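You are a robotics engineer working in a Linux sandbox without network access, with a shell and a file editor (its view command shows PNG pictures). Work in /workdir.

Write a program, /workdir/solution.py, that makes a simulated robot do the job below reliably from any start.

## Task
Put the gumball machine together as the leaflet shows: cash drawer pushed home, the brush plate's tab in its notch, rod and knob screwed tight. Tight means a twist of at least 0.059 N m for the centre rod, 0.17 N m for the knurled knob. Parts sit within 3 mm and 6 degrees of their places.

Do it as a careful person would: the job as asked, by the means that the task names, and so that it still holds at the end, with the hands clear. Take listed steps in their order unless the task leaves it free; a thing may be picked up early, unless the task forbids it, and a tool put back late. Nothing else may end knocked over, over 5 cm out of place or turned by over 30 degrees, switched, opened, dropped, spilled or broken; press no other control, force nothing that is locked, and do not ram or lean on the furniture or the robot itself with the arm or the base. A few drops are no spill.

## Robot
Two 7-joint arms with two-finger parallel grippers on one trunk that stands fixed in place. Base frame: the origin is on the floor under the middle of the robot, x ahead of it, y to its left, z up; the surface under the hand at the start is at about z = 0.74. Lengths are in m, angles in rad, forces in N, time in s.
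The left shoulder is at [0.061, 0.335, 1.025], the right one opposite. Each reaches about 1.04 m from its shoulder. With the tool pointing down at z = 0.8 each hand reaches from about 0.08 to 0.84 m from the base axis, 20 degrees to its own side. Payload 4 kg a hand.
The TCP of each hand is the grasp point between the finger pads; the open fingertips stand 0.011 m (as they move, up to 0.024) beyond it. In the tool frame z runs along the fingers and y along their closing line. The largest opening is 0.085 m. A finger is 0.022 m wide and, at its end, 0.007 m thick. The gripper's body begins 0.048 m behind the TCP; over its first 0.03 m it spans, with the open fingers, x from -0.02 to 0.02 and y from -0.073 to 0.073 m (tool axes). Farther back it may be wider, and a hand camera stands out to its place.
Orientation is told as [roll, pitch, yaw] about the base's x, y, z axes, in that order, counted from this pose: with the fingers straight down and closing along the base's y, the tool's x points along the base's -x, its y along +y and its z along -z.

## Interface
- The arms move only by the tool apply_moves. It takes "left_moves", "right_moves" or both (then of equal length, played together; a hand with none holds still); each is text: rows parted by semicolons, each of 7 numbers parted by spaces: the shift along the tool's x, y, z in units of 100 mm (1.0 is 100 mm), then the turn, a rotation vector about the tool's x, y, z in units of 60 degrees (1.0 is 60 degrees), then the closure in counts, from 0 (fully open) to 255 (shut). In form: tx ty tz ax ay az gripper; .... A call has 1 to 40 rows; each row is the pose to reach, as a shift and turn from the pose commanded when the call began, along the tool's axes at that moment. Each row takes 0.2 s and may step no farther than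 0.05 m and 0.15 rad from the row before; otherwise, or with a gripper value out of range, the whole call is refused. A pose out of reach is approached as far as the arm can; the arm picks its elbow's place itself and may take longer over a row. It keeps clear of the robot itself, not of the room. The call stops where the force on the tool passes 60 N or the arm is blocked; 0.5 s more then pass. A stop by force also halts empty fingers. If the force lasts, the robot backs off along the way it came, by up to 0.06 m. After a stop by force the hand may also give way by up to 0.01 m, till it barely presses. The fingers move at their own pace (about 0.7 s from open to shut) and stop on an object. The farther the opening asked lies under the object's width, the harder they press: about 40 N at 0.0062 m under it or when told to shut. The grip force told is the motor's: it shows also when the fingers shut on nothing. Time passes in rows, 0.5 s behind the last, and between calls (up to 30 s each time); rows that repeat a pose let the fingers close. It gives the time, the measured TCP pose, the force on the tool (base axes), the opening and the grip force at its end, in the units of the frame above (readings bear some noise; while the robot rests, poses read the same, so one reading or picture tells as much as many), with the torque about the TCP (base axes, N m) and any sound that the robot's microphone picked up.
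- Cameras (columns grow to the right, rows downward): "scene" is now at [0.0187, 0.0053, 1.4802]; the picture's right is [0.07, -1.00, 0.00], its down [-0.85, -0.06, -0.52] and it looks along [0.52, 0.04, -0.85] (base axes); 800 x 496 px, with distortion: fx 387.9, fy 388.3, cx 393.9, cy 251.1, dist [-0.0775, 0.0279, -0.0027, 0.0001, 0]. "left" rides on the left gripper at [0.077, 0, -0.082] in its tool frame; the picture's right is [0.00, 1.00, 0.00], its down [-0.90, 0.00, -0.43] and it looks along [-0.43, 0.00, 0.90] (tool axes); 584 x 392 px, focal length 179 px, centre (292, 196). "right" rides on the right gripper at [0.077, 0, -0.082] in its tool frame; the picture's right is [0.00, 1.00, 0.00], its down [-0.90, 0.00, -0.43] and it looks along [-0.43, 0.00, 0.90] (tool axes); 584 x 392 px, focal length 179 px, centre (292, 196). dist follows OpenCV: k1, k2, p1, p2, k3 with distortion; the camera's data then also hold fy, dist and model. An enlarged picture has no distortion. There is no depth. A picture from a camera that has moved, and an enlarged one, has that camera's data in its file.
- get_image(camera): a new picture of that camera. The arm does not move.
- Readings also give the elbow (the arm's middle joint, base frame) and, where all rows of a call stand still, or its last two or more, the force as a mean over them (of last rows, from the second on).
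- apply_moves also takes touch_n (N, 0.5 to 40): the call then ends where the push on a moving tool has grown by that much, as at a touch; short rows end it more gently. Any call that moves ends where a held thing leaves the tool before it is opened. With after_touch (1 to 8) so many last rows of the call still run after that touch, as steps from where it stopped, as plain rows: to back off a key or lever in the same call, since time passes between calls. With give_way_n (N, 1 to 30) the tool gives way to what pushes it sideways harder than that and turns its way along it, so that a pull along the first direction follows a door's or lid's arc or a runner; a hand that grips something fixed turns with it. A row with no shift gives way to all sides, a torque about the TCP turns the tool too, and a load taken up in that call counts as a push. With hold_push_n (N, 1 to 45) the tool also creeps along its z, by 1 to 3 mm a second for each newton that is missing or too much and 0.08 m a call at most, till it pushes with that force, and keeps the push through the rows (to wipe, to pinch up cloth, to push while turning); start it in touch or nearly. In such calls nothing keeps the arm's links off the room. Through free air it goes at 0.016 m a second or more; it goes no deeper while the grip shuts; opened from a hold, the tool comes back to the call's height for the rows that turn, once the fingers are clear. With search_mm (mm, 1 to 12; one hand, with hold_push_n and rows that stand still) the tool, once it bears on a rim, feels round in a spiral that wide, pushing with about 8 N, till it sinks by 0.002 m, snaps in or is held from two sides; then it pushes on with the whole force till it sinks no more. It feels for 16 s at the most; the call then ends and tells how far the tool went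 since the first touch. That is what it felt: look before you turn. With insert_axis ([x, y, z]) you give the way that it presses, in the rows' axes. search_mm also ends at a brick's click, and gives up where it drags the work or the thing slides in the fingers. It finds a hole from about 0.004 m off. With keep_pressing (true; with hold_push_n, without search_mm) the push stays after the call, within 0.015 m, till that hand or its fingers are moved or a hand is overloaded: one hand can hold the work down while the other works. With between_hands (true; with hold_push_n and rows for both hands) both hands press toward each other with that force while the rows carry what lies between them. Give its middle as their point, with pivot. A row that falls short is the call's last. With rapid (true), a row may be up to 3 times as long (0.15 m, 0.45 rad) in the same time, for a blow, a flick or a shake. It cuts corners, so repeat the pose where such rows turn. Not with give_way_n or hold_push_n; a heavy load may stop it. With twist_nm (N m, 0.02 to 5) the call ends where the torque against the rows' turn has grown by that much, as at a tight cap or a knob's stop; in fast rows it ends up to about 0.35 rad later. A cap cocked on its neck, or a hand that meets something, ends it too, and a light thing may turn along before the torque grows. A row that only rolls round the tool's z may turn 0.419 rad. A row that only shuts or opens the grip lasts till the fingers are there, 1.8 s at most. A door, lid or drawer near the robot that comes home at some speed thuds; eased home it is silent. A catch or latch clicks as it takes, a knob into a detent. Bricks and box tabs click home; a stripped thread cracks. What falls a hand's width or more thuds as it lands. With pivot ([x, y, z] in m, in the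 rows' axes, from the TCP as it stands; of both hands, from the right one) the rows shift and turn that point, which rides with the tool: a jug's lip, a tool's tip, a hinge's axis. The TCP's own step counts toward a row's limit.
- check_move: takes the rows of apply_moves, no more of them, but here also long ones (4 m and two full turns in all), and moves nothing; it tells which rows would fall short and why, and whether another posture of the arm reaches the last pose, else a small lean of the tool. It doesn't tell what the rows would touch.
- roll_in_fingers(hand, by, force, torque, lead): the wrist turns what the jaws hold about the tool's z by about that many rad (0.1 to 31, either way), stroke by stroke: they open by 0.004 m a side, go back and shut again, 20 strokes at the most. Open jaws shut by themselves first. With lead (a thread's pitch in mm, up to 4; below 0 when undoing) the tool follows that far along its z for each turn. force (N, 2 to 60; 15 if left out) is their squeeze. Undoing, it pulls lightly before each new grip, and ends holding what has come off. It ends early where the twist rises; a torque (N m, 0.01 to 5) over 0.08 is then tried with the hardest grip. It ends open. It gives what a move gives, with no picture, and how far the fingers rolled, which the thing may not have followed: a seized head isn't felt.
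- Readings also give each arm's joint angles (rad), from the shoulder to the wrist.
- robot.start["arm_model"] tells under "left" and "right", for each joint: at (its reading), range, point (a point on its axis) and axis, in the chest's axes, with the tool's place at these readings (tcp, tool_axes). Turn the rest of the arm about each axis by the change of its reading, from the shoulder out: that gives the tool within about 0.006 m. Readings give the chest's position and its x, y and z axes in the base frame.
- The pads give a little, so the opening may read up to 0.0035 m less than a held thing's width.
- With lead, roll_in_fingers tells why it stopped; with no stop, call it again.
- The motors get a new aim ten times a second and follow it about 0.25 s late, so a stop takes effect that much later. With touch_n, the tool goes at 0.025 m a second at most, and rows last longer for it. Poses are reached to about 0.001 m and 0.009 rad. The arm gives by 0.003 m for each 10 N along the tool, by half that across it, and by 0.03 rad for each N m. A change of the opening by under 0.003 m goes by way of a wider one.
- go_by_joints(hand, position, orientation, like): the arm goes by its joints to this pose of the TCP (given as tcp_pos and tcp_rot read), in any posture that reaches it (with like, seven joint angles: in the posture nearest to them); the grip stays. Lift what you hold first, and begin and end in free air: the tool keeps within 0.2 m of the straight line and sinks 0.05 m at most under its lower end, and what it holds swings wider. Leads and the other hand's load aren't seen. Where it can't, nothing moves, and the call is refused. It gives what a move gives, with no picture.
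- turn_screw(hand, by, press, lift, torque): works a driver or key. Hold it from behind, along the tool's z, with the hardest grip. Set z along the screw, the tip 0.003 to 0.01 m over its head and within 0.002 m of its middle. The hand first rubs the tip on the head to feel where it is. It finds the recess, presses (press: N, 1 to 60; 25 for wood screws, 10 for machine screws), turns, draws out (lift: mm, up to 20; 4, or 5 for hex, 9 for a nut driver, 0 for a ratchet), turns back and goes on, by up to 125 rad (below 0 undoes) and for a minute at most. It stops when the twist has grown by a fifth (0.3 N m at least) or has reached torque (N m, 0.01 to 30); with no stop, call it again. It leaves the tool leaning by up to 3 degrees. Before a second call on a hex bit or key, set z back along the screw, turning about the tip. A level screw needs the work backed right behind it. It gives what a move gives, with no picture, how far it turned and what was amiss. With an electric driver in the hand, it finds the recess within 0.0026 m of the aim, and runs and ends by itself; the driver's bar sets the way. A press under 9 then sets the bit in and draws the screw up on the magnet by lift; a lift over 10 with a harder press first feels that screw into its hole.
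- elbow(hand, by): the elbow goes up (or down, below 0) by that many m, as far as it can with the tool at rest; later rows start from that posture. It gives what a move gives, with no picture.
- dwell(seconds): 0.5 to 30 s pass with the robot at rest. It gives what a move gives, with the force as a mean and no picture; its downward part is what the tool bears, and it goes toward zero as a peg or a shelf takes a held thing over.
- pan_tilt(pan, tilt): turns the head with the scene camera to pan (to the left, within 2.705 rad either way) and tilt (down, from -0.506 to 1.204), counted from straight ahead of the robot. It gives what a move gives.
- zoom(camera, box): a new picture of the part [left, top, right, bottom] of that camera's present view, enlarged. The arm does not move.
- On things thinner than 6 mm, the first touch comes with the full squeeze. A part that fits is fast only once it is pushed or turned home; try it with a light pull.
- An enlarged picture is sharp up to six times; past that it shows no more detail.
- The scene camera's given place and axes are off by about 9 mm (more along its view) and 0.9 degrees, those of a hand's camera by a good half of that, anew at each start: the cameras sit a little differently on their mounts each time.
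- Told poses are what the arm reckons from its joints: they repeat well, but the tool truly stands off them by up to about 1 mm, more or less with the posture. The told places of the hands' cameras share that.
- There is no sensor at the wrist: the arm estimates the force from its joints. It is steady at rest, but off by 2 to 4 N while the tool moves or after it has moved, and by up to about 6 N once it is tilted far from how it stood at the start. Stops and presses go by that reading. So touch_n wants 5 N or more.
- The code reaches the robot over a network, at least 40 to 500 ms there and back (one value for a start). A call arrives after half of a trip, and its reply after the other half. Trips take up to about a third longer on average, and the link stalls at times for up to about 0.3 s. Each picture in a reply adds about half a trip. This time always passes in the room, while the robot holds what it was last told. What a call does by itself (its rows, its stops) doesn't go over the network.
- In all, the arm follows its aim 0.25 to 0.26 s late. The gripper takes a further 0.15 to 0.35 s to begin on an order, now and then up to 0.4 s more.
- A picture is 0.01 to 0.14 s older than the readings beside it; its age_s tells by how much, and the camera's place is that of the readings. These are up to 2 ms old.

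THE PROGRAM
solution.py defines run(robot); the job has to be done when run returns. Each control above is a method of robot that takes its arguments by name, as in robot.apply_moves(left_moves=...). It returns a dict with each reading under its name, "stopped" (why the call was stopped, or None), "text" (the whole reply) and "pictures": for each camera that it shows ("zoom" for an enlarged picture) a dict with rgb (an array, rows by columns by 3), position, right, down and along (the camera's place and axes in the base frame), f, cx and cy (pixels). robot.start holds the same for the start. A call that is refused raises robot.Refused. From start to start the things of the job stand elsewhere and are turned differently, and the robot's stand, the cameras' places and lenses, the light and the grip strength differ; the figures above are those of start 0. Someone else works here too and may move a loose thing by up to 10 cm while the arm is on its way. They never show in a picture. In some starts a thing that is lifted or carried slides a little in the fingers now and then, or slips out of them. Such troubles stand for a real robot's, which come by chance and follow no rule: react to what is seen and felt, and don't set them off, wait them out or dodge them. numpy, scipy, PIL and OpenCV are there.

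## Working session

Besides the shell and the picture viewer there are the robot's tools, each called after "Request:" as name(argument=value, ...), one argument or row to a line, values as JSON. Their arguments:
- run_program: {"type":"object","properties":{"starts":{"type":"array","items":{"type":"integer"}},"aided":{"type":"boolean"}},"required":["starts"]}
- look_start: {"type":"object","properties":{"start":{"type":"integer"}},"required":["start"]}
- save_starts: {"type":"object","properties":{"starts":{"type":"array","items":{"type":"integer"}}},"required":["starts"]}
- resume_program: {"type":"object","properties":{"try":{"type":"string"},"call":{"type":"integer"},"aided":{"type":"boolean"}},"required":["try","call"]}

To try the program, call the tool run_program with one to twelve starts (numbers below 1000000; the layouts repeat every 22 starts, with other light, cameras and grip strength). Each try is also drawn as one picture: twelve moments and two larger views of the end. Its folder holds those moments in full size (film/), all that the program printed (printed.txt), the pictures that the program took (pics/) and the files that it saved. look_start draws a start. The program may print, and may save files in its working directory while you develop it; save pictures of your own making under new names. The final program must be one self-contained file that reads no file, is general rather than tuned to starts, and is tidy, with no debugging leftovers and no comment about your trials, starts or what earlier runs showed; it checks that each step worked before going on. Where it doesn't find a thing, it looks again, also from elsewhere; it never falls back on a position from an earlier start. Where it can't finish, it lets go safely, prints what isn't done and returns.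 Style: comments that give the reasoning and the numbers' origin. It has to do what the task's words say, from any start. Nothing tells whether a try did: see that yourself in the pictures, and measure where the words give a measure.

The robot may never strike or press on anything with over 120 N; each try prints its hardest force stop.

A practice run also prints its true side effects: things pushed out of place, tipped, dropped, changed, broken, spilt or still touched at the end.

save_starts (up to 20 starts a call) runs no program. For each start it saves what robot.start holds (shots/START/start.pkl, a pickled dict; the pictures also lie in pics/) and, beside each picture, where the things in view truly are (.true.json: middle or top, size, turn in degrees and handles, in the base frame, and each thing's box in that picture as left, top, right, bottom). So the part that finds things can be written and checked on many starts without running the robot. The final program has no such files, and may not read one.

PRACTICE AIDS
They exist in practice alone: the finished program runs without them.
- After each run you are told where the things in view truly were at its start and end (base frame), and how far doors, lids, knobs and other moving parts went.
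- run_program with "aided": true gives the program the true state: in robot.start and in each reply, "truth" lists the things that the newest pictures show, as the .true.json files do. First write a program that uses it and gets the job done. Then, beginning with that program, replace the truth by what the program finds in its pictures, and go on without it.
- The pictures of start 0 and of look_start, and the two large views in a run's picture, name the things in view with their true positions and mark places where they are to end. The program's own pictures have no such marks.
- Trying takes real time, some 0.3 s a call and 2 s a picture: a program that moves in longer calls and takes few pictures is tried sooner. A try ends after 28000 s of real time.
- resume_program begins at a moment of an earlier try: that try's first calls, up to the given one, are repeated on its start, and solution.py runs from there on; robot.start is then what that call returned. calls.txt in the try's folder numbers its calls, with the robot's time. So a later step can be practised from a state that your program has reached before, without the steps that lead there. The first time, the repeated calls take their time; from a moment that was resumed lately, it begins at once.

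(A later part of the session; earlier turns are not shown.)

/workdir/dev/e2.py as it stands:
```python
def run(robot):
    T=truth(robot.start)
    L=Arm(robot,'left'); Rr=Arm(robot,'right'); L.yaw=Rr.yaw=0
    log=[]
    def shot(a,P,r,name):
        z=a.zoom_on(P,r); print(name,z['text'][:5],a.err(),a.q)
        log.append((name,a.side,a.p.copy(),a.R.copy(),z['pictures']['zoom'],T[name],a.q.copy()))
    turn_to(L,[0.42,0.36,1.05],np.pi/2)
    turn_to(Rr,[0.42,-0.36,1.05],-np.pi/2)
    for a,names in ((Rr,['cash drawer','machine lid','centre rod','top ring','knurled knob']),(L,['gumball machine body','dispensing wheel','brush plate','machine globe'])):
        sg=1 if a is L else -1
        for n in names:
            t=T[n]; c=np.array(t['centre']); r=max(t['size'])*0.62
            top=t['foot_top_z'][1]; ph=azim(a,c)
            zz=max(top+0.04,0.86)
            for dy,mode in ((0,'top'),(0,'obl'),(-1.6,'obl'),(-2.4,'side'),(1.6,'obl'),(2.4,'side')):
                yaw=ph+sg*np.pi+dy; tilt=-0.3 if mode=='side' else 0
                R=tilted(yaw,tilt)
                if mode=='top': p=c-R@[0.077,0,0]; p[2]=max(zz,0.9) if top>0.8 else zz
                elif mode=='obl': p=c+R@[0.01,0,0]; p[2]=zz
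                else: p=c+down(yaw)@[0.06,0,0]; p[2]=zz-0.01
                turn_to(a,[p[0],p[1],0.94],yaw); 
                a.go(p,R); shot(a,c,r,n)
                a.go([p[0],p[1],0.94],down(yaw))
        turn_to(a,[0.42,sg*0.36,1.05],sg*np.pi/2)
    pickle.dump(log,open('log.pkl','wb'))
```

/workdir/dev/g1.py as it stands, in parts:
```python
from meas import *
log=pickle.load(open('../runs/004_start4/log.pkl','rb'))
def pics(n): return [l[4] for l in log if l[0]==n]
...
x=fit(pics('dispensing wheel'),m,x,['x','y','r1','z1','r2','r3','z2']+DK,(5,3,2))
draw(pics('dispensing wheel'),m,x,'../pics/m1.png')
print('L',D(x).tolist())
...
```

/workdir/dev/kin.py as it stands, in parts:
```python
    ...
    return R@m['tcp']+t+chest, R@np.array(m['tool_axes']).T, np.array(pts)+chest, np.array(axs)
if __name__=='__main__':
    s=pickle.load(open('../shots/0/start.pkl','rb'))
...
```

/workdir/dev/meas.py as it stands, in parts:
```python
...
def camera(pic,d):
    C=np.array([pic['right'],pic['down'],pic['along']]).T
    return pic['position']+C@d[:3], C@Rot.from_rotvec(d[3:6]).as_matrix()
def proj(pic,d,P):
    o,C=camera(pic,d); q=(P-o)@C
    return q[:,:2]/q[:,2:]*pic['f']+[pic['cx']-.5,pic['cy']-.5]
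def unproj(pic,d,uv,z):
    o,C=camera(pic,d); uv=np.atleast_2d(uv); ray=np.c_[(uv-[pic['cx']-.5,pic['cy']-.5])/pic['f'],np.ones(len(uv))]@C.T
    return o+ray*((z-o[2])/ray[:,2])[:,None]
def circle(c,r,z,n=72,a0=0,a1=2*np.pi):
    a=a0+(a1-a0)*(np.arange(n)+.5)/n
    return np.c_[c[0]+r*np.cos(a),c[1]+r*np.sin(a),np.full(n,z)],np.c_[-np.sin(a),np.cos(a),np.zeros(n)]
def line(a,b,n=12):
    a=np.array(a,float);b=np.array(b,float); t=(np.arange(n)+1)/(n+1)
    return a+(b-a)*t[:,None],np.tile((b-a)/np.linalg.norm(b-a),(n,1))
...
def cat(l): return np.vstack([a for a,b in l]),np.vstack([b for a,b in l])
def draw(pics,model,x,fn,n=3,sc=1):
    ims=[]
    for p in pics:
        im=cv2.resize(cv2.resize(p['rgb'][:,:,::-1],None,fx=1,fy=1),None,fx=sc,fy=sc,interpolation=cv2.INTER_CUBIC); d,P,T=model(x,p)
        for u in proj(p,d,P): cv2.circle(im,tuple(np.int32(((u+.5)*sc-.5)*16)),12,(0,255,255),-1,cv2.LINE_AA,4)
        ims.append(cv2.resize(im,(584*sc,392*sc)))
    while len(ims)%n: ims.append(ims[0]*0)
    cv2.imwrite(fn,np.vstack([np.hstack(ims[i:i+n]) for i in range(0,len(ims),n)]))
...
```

View /workdir/pics/m1.png

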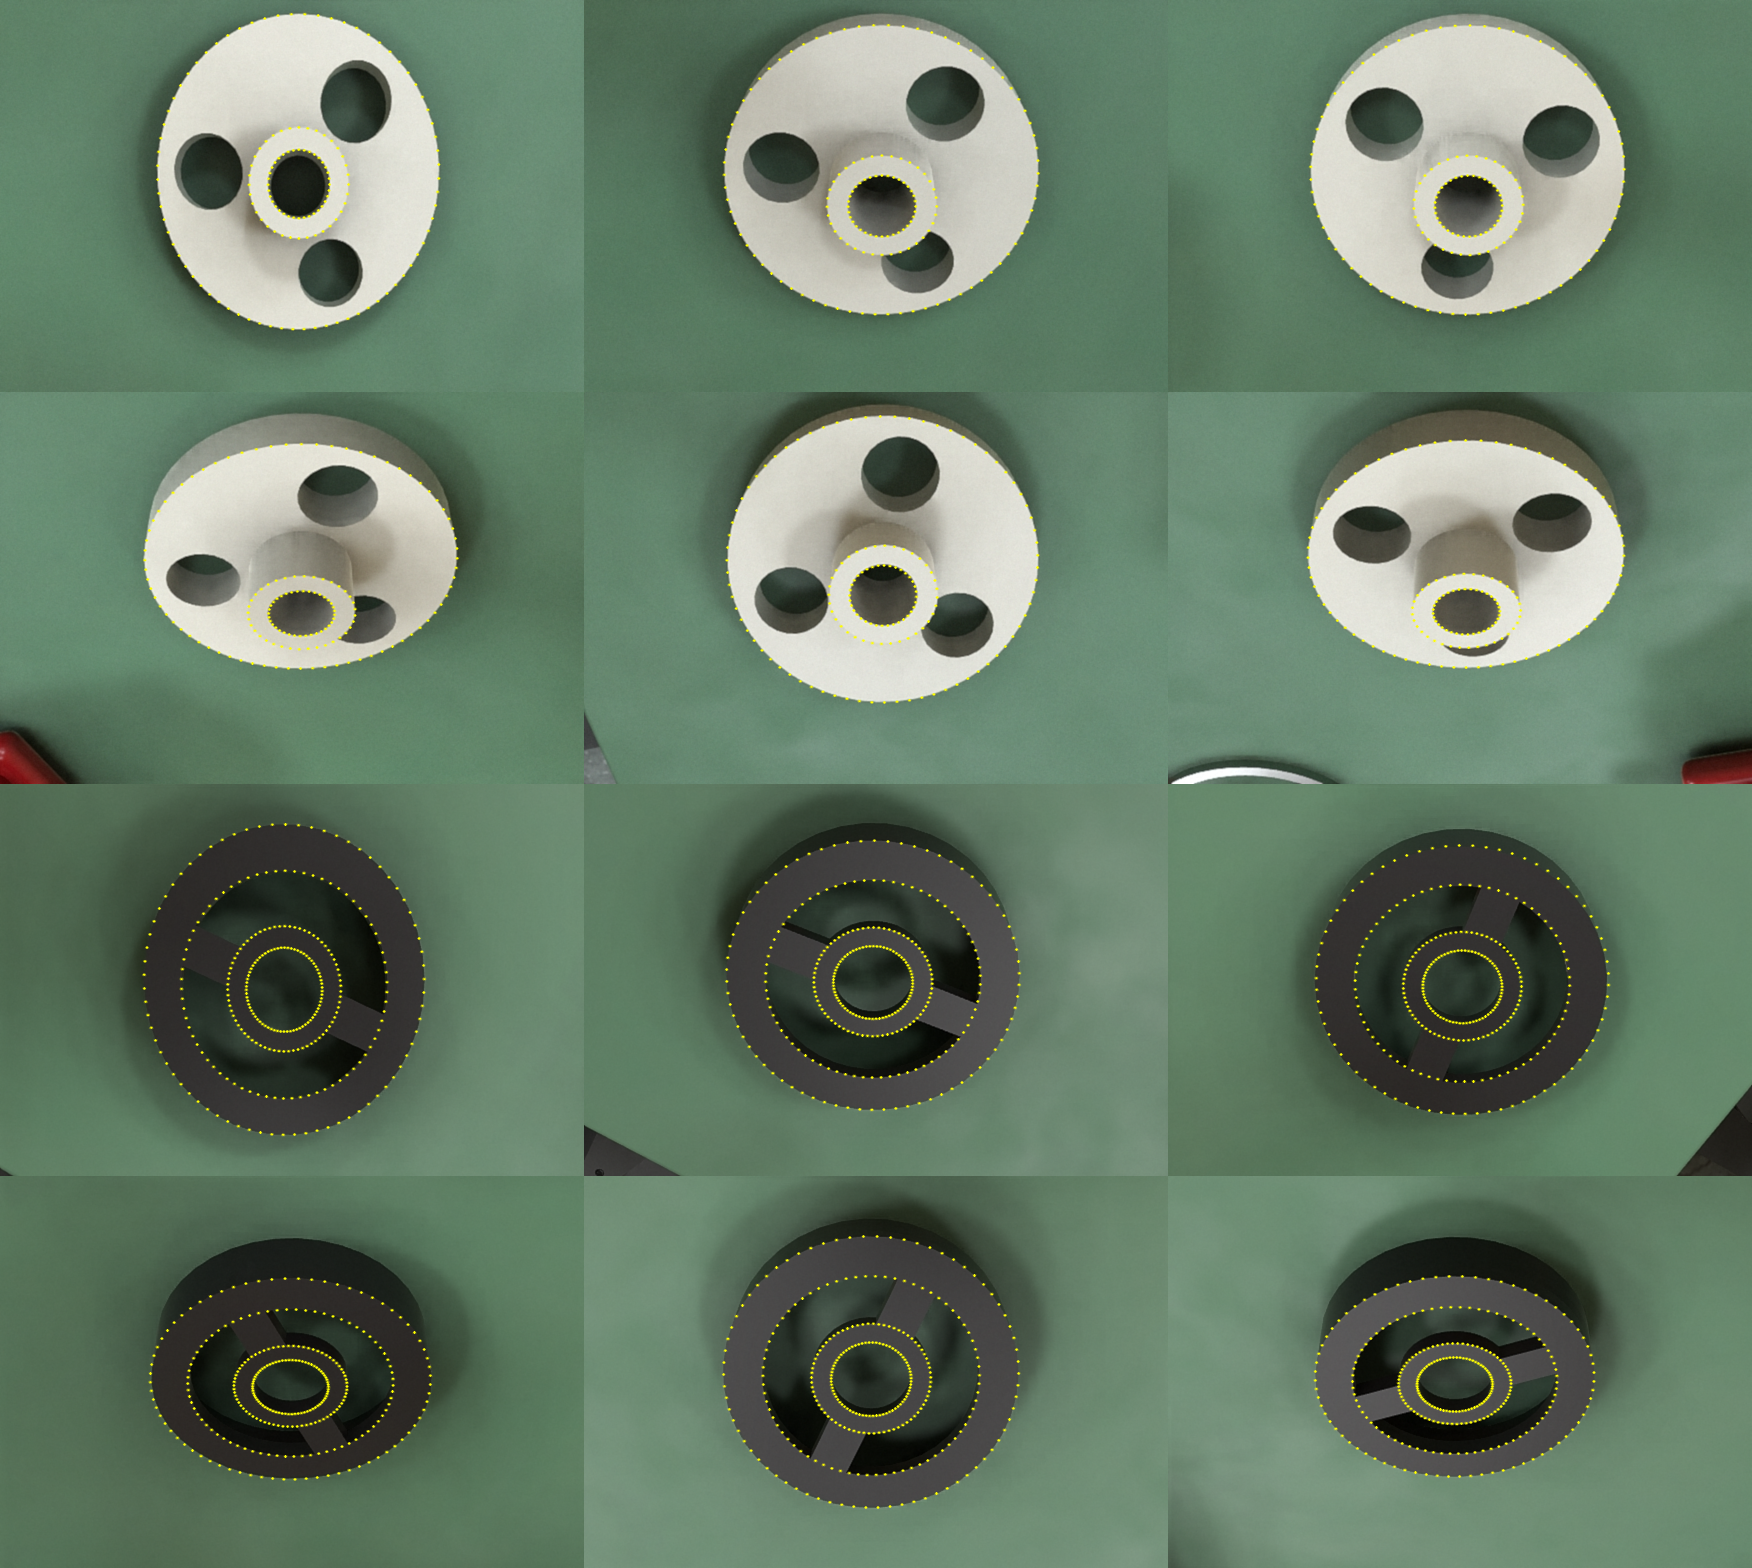

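```bash
cd /workdir/dev; cat > g2.py <<'E'
from meas import *
log=pickle.load(open('../runs/004_start4/log.pkl','rb'))
def pics(n): return [l[4] for l in log if l[0]==n]
dL=np.array([-0.002172181047724534, 0.004380575895024464, -0.00127756768110276, 0.0019455538113048456, 0.003595399876841522, 0.0029370697225263747])
dR=np.array([0.0017169204466371576, 0.005345799290665296, -0.00773011970259248, 0.01313096418509937, -0.0014803526935201323, 0.005552673398697933])
def rect(pic,d,o,ex,ey,xr,yr,res=0.0002,grid=0.01):
    xs=np.arange(xr[0],xr[1],res); ys=np.arange(yr[1],yr[0],-res)
    X,Y=np.meshgrid(xs,ys); P=np.array(o)+X[...,None]*np.array(ex)+Y[...,None]*np.array(ey)
    u=proj(pic,d,P.reshape(-1,3)).reshape(*X.shape,2).astype(np.float32)
    im=cv2.remap(pic['rgb'][:,:,::-1].copy(),u[...,0],u[...,1],cv2.INTER_CUBIC)
    im=(255*(im/255.)**0.7).astype(np.uint8); ov=im.copy()
    for g in np.arange(np.ceil(xr[0]/grid)*grid,xr[1],grid):
        c=int(round((g-xr[0])/res)); cv2.line(ov,(c,0),(c,len(ys)),(0,255,255),1); cv2.putText(im,'%d'%round(g*1000),(c+2,12),0,.4,(0,255,255)); 
    for g in np.arange(np.ceil(yr[0]/grid)*grid,yr[1],grid):
        c=int(round((yr[1]-g)/res)); cv2.line(ov,(0,c),(len(xs),c),(0,255,255),1); cv2.putText(im,'%d'%round(g*1000),(0,c-2),0,.4,(0,255,255))
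    return cv2.addWeighted(im,.75,ov,.25,0)
def ax(yaw): return np.array([np.cos(yaw),np.sin(yaw),0]),np.array([-np.sin(yaw),np.cos(yaw),0])
if __name__=='__main__':
    B=pics('gumball machine body')
    x=dict(x=.6513,y=.177,r1=.049,z1=.849)
    def m(x,p): return (dL,*cat([circle((x['x'],x['y']),x['r1'],x['z1'])]))
    print(unproj(B[0],dL,[[282,176]],.854))
    x['x'],x['y']=unproj(B[0],dL,[[282,176]],.854)[0,:2]
    ex,ey=ax(np.radians(-42)); o=np.array([x['x'],x['y'],0])
    # vertical section through axis, as seen from side views
    out=[]
    for i in (3,5):
        v=B[i]['right'].copy(); v[2]=0; v/=np.linalg.norm(v)
        out.append(rect(B[i],dL,o,v,[0,0,1],(-.06,.06),(.78,.90)))
    out.append(rect(B[0],dL,o+[0,0,.846],ex,ey,(-.06,.06),(-.06,.06))[:600,:600])
    cv2.imwrite('../pics/m1.png',np.hstack([i[:600,:600] for i in out]))
E
python3 g2.py
```

```text
[[0.6588 0.1838 0.854 ]]
```

View /workdir/pics/m1.png

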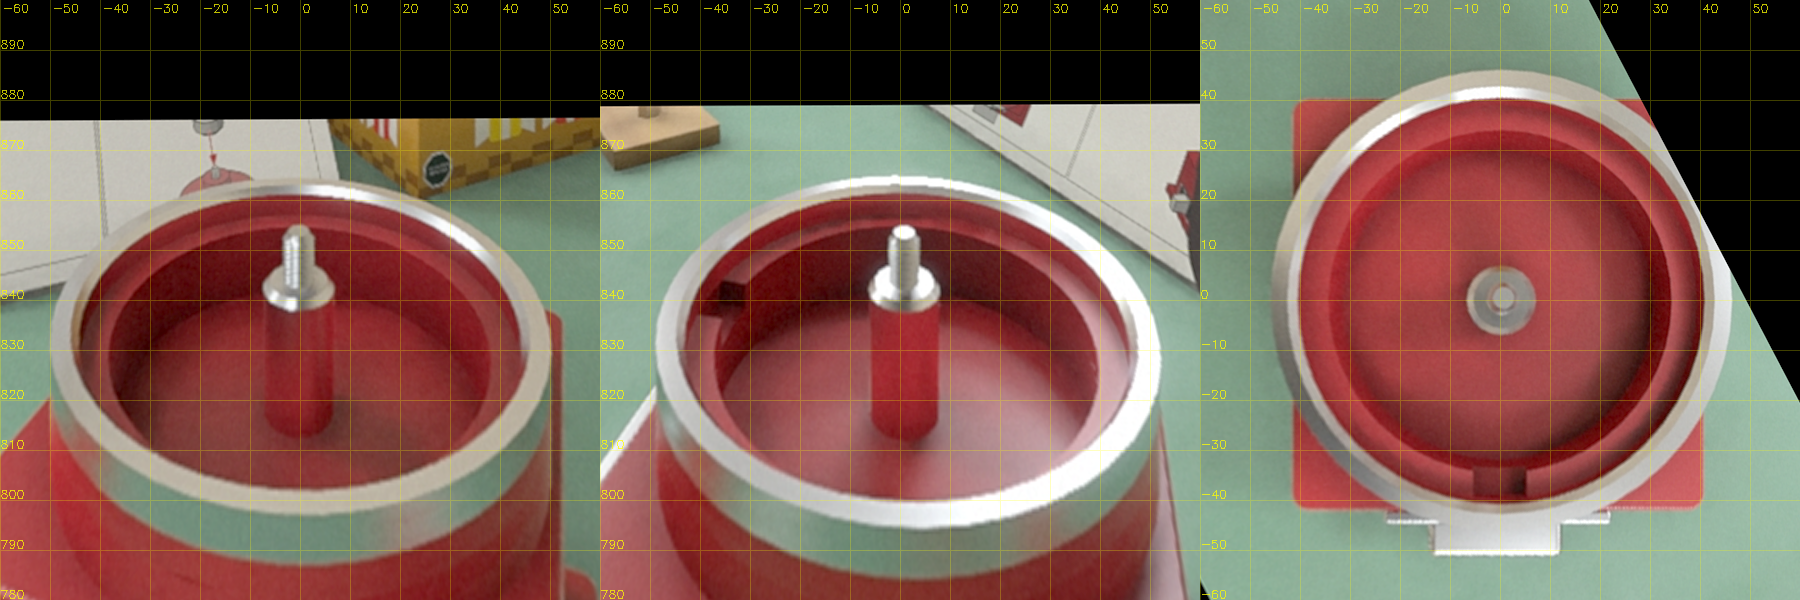

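```bash
cd /workdir/dev; cat > g3.py <<'E'
from g2 import *
def circ(d,spec):
    def m(x,p): return (d,*cat([circle((x['x'],x['y']),x[r],x[z],n) for r,z,n in spec]))
    return m
B=pics('gumball machine body')
x=dict(x=.6586,y=.1836,ro=.0485,zr=.839,ri=.0435,zi=.838,rl=.0375,zl=.833,rp=.007,zp=.842,rs=.0022,zs=.854,rf=.0375,zf=.816)
m=circ(dL,[('ro','zr',72)]); x=fit(B,m,x,['x','y','ro','zr'],(10,6,3,2))
m=circ(dL,[('ri','zi',72)]); x=fit(B,m,x,['ri','zi'],(6,3,2))
m=circ(dL,[('rl','zl',72)]); x=fit(B,m,x,['rl','zl'],(10,6,3,2))
m=circ(dL,[('rp','zp',24)]); x=fit(B,m,x,['rp','zp'],(5,3,2))
m=circ(dL,[('rs','zs',12)]); x=fit(B,m,x,['rs','zs'],(3,2))
def box(x,hx0,hx1,hy0,hy1,z,n=12):
    ex,ey=ax(x['yaw']); o=np.array([x['x'],x['y'],z]); c=[o+a*ex+b*ey for a,b in((hx0,hy0),(hx1,hy0),(hx1,hy1),(hx0,hy1))]
    return [line(c[i],c[(i+1)%4],n) for i in range(4)]
x.update(yaw=np.radians(-42),hx=.05,hy=.05,zb=.816,px=.058,py=.058,zpl=.748)
m=lambda x,p:(dL,*cat(box(x,-x['hx'],x['hx'],-x['hy'],x['hy'],x['zb'],20)))
x=fit(B,m,x,['yaw','hx','hy','zb'],(8,5,3,2))
m=lambda x,p:(dL,*cat(box(x,-x['px'],x['px'],-x['py'],x['py'],x['zpl'],20)))
x=fit(B,m,x,['px','py','zpl'],(5,3,2))
m=lambda x,p:(dL,*cat(box(x,-x['px'],x['px'],-x['py'],x['py'],x['zpl'],20)+box(x,-x['hx'],x['hx'],-x['hy'],x['hy'],x['zb'],20)+[circ(dL,[('ro','zr',72),('ri','zi',72),('rl','zl',72),('rp','zp',24),('rs','zs',8),('rf','zf',40)])(x,p)[1:]]))
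draw(B,m,x,'../pics/m1.png')
print('plate')
P=pics('brush plate'); c=unproj(P[0],dL,[[292,190]],.754)[0]; print(c)
x=dict(x=.4906,y=.0765,r1=.0365,r2=.032,z1=.742,r3=.0165,r4=.0128,z2=.754)
m=circ(dL,[('r1','z1',72)]); x=fit(P,m,x,['x','y'],(20,10,6)); x=fit(P,m,x,['x','y','r1','z1'],(6,3,2))
m=circ(dL,[('r2','z1',72),('r3','z2',48),('r4','z2',48)]); x=fit(P,m,x,['r2','r3','r4','z2'],(6,3,2))
ex,ey=ax(np.radians(106))
a=rect(P[0],dL,[x['x'],x['y'],x['z1']],ex,ey,(-.05,.05),(-.05,.05),.00015)
print('lid'); P=pics('machine lid')
x=dict(x=.623,y=-.109,r1=.034,z1=.746,r3=.011,r4=.0035,z2=.766)
m=circ(dR,[('r3','z2',48)]); x=fit(P,m,x,['x','y'],(10,6)); x=fit(P,m,x,['x','y','r3','z2'],(6,3,2))
m=circ(dR,[('r1','z1',72),('r4','z2',24)]); x=fit(P,m,x,['r1','z1','r4'],(6,3,2))
def sect(p,d,x,xr,zr,res):
    v=p['right'].copy(); v[2]=0; v/=np.linalg.norm(v); return rect(p,d,[x['x'],x['y'],0],v,[0,0,1],xr,zr,res)
b=sect(P[3],dR,x,(-.05,.05),(.70,.80),.00015)
print('knob'); P=pics('knurled knob')
x=dict(x=.572,y=.003,r1=.0103,z1=.757,r2=.0123,z2=.753)
m=circ(dR,[('r1','z1',48)]); x=fit(P,m,x,['x','y'],(10,6)); x=fit(P,m,x,['x','y','r1','z1'],(6,3,2))
m=circ(dR,[('r2','z2',48)]); x=fit(P,m,x,['r2','z2'],(4,3,2))
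c=sect(P[5],dR,x,(-.025,.025),(.725,.775),.000075)
print('rod'); P=pics('centre rod')
x=dict(x=.708,y=-.138,r1=.0022,z1=.887)
m=circ(dR,[('r1','z1',12)]); x=fit(P,m,x,['x','y'],(6,4)); x=fit(P,m,x,['x','y','r1','z1'],(3,2))
d=sect(P[5],dR,x,(-.08,.08),(.735,.895),.00024)
print('globe'); P=pics('machine globe')
x=dict(x=.589,y=.381,r1=.026,z1=.853,r2=.024)
m=circ(dL,[('r1','z1',72)]); x=fit(P,m,x,['x','y'],(10,6)); x=fit(P,m,x,['x','y','r1','z1'],(6,3,2))
e=sect(P[5],dL,x,(-.08,.08),(.72,.88),.00024)
f=rect(P[0],dL,[x['x'],x['y'],.853],[1,0,0],[0,1,0],(-.05,.05),(-.05,.05),.00015)
S=lambda l:np.hstack([i[:666,:666] for i in l])
cv2.imwrite('../pics/m2.png',np.vstack([S([a,b,c]),S([d,e,f])]))
E
python3 g3.py
```

```text
med res px 0.21 n=312 x=659.30 y=183.77 ro=47.95 zr=840.73
med res px 0.18 n=310 ri=42.67 zi=838.96
med res px 0.17 n=344 rl=37.27 zl=833.71
med res px 0.23 n=85 rp=7.00 zp=842.19
med res px 0.34 n=54 rs=2.02 zs=853.84
med res px 0.32 n=204 yaw=-731.56 hx=49.48 hy=49.71 zb=817.00
med res px 0.42 n=171 px=57.53 py=57.41 zpl=748.93
plate
[0.4889 0.0769 0.754 ]
med res px 2.04 n=256 x=489.84 y=77.01
med res px 0.38 n=102 x=489.71 y=76.86 r1=36.03 z1=742.67
med res px 0.52 n=220 r2=32.59 r3=16.32 r4=12.94 z2=754.24
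lid
med res px 0.84 n=263 x=622.26 y=-109.25
med res px 0.23 n=238 x=622.28 y=-109.23 r3=11.00 z2=766.80
med res px 0.25 n=417 r1=33.90 z1=746.81 r4=3.63
knob
med res px 1.52 n=254 x=571.39 y=2.78
med res px 0.42 n=206 x=571.25 y=2.75 r1=10.53 z1=757.78
med res px 0.42 n=168 r2=12.26 z2=754.57
rod
med res px 0.60 n=59 x=707.16 y=-138.30
med res px 0.29 n=51 x=707.05 y=-138.28 r1=1.99 z1=887.18
globe
med res px 2.36 n=282 x=589.09 y=380.10
med res px 0.38 n=230 x=589.11 y=379.68 r1=26.00 z1=851.52
```

View /workdir/pics/m1.png

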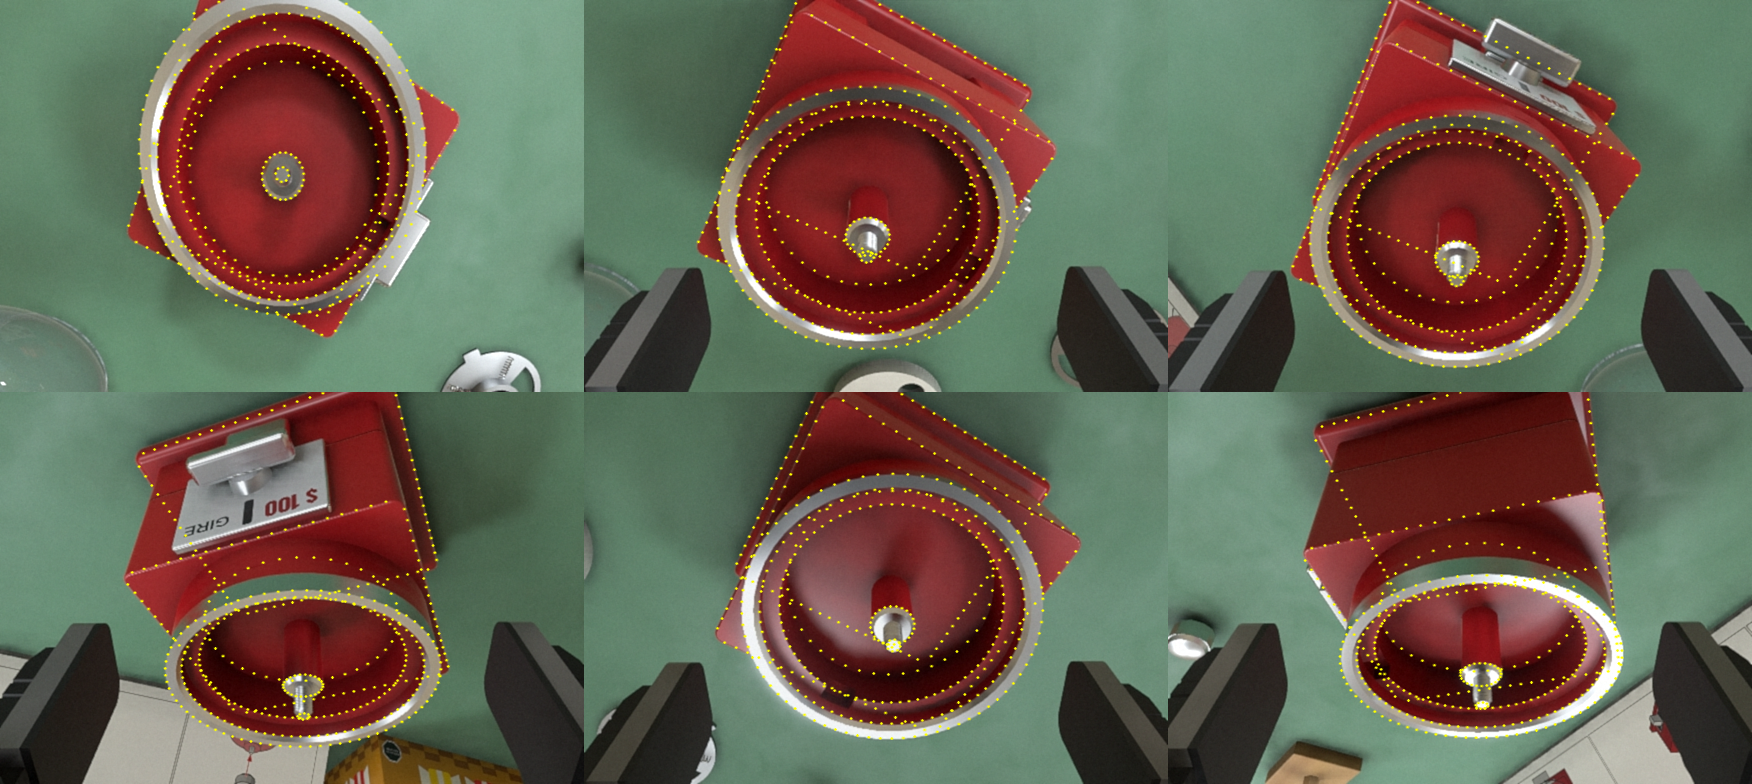

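View /workdir/pics/m2.png

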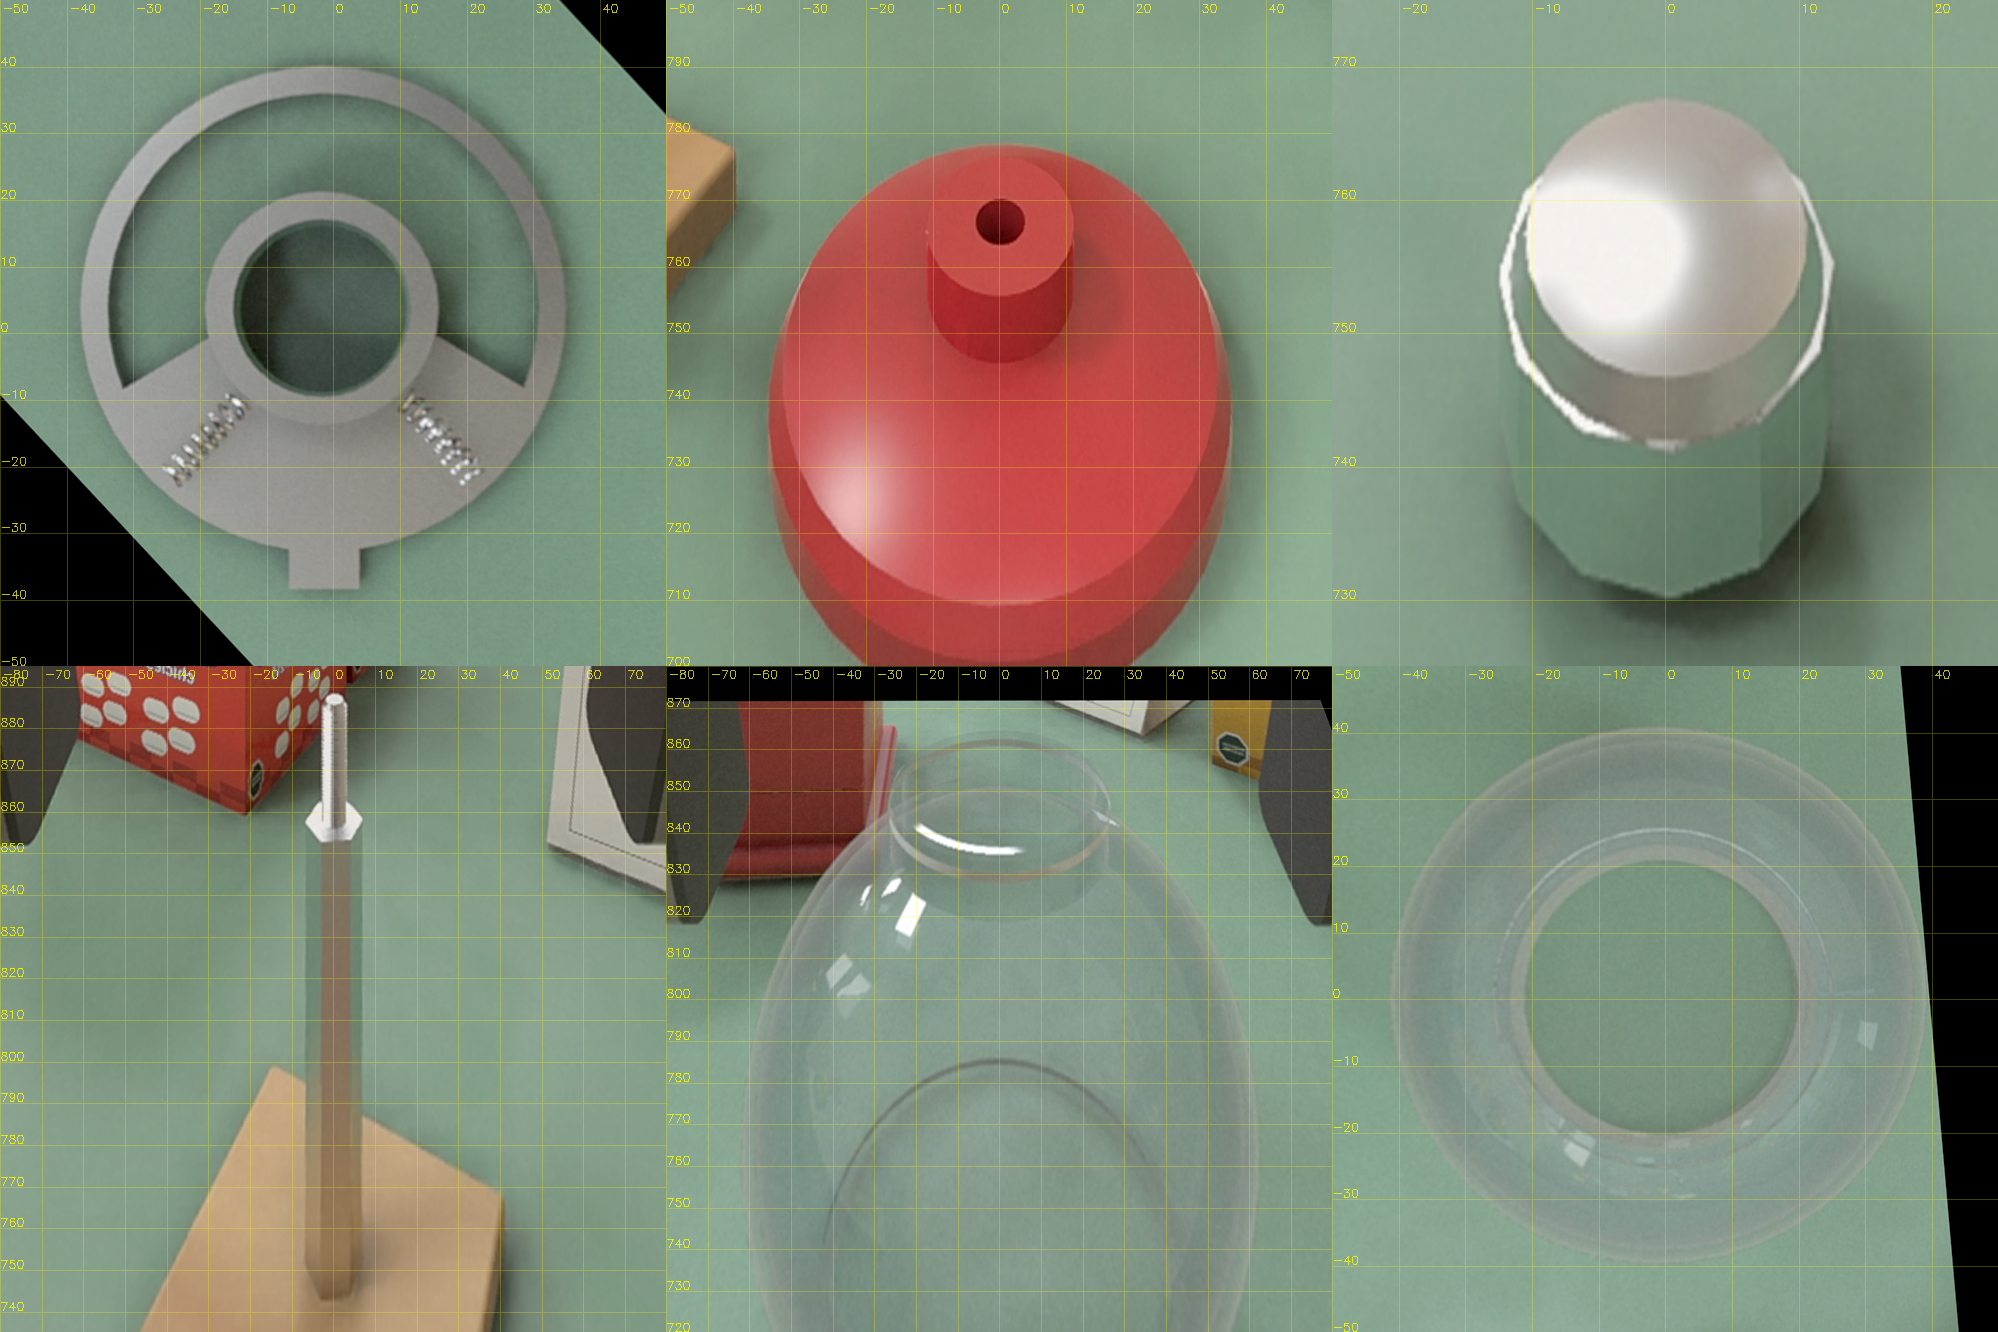

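```bash
cd /workdir/dev; cat > g4.py <<'E'
from g2 import *
def circ(d,spec):
    def m(x,p): return (d,*cat([circle((x['x'],x['y']),x[r],x[z],n) for r,z,n in spec]))
    return m
print('plate')
P=pics('brush plate'); ex,ey=ax(np.radians(106)); c=np.array([.48971,.07686,0])-.0016*ex+.0038*ey
x=dict(x=c[0],y=c[1],r1=.0365,r2=.0325,z1=.7425,r3=.016,r4=.0125,z2=.754)
m=circ(dL,[('r1','z1',72)]); x=fit(P,m,x,['x','y'],(6,4)); x=fit(P,m,x,['x','y','r1','z1'],(4,3,2))
m=circ(dL,[('r2','z1',72),('r3','z2',48),('r4','z2',48)]); x=fit(P,m,x,['r2','r3','r4','z2'],(6,3,2))
print('drawer'); P=pics('cash drawer'); ex,ey=ax(np.radians(179))
a=rect(P[0],dR,[.51,-.197,.7625],ex,ey,(-.06,.06),(-.04,.04),.00012)
b=rect(P[3],dR,np.array([.51,-.197,0])+.025*ey,ex,[0,0,1],(-.06,.06),(.72,.80),.00012)
b2=rect(P[5],dR,np.array([.51,-.197,0])+.030*ex,ey,[0,0,1],(-.06,.06),(.72,.80),.00012)
b3=rect(P[1],dR,np.array([.51,-.197,0])-.052*ex,ey,[0,0,1],(-.06,.06),(.72,.80),.00012)
S=lambda l:np.hstack([i[:666,:1000] for i in l])
cv2.imwrite('../pics/m1.png',np.vstack([S([a,b]),S([b2,b3])]))
print('globe'); P=pics('machine globe')
def sph(c,r,o,n=90):
    v=np.array(c)-o; D=np.linalg.norm(v); v/=D; a=np.cross(v,[1,0,0.1]); a/=np.linalg.norm(a); b=np.cross(v,a); t=np.arange(n)*2*np.pi/n
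    cc=c-v*r*r/D; rr=r*np.sqrt(1-r*r/D/D)
    return cc+rr*(np.outer(np.cos(t),a)+np.outer(np.sin(t),b)),np.outer(-np.sin(t),a)+np.outer(np.cos(t),b)
x=dict(x=.5885,y=.3798,r=.0565,z=.79,r1=.026,z1=.8525,r2=.024,r3=.0405,z3=.74,r4=.038)
m=lambda x,p:(dL,*sph(np.array([x['x'],x['y'],x['z']]),x['r'],camera(p,dL)[0]))
x=fit(P,m,x,['x','y','r','z'],(15,10,6,3,2))
m1=circ(dL,[('r1','z1',72),('r2','z1',72)]); x=fit(P,m1,x,['x','y','r1','z1','r2'],(3,2))
m2=circ(dL,[('r3','z3',72)]); x=fit(P,m2,x,['r3','z3'],(6,3,2))
for p in P: p['rgb']=np.clip((p['rgb']-np.mean(p['rgb'],(0,1)))*3+128,0,255).astype(np.uint8)
draw(P,lambda x,p:(dL,*[k[::3] for k in cat([k(x,p)[1:] for k in(m,m1,m2)])]),x,'../pics/m2.png')
E
python3 g4.py
```

```text
plate
med res px 0.67 n=358 x=486.77 y=74.10
med res px 0.23 n=322 x=486.72 y=74.13 r1=36.35 z1=742.98
med res px 0.23 n=639 r2=32.23 r3=16.47 r4=12.44 z2=754.17
drawer
globe
med res px 0.25 n=415 x=588.99 y=379.77 r=57.68 z=787.77
med res px 0.45 n=380 x=589.11 y=379.72 r1=26.01 z1=851.67 r2=24.42
med res px 0.55 n=204 r3=40.63 z3=740.40
```

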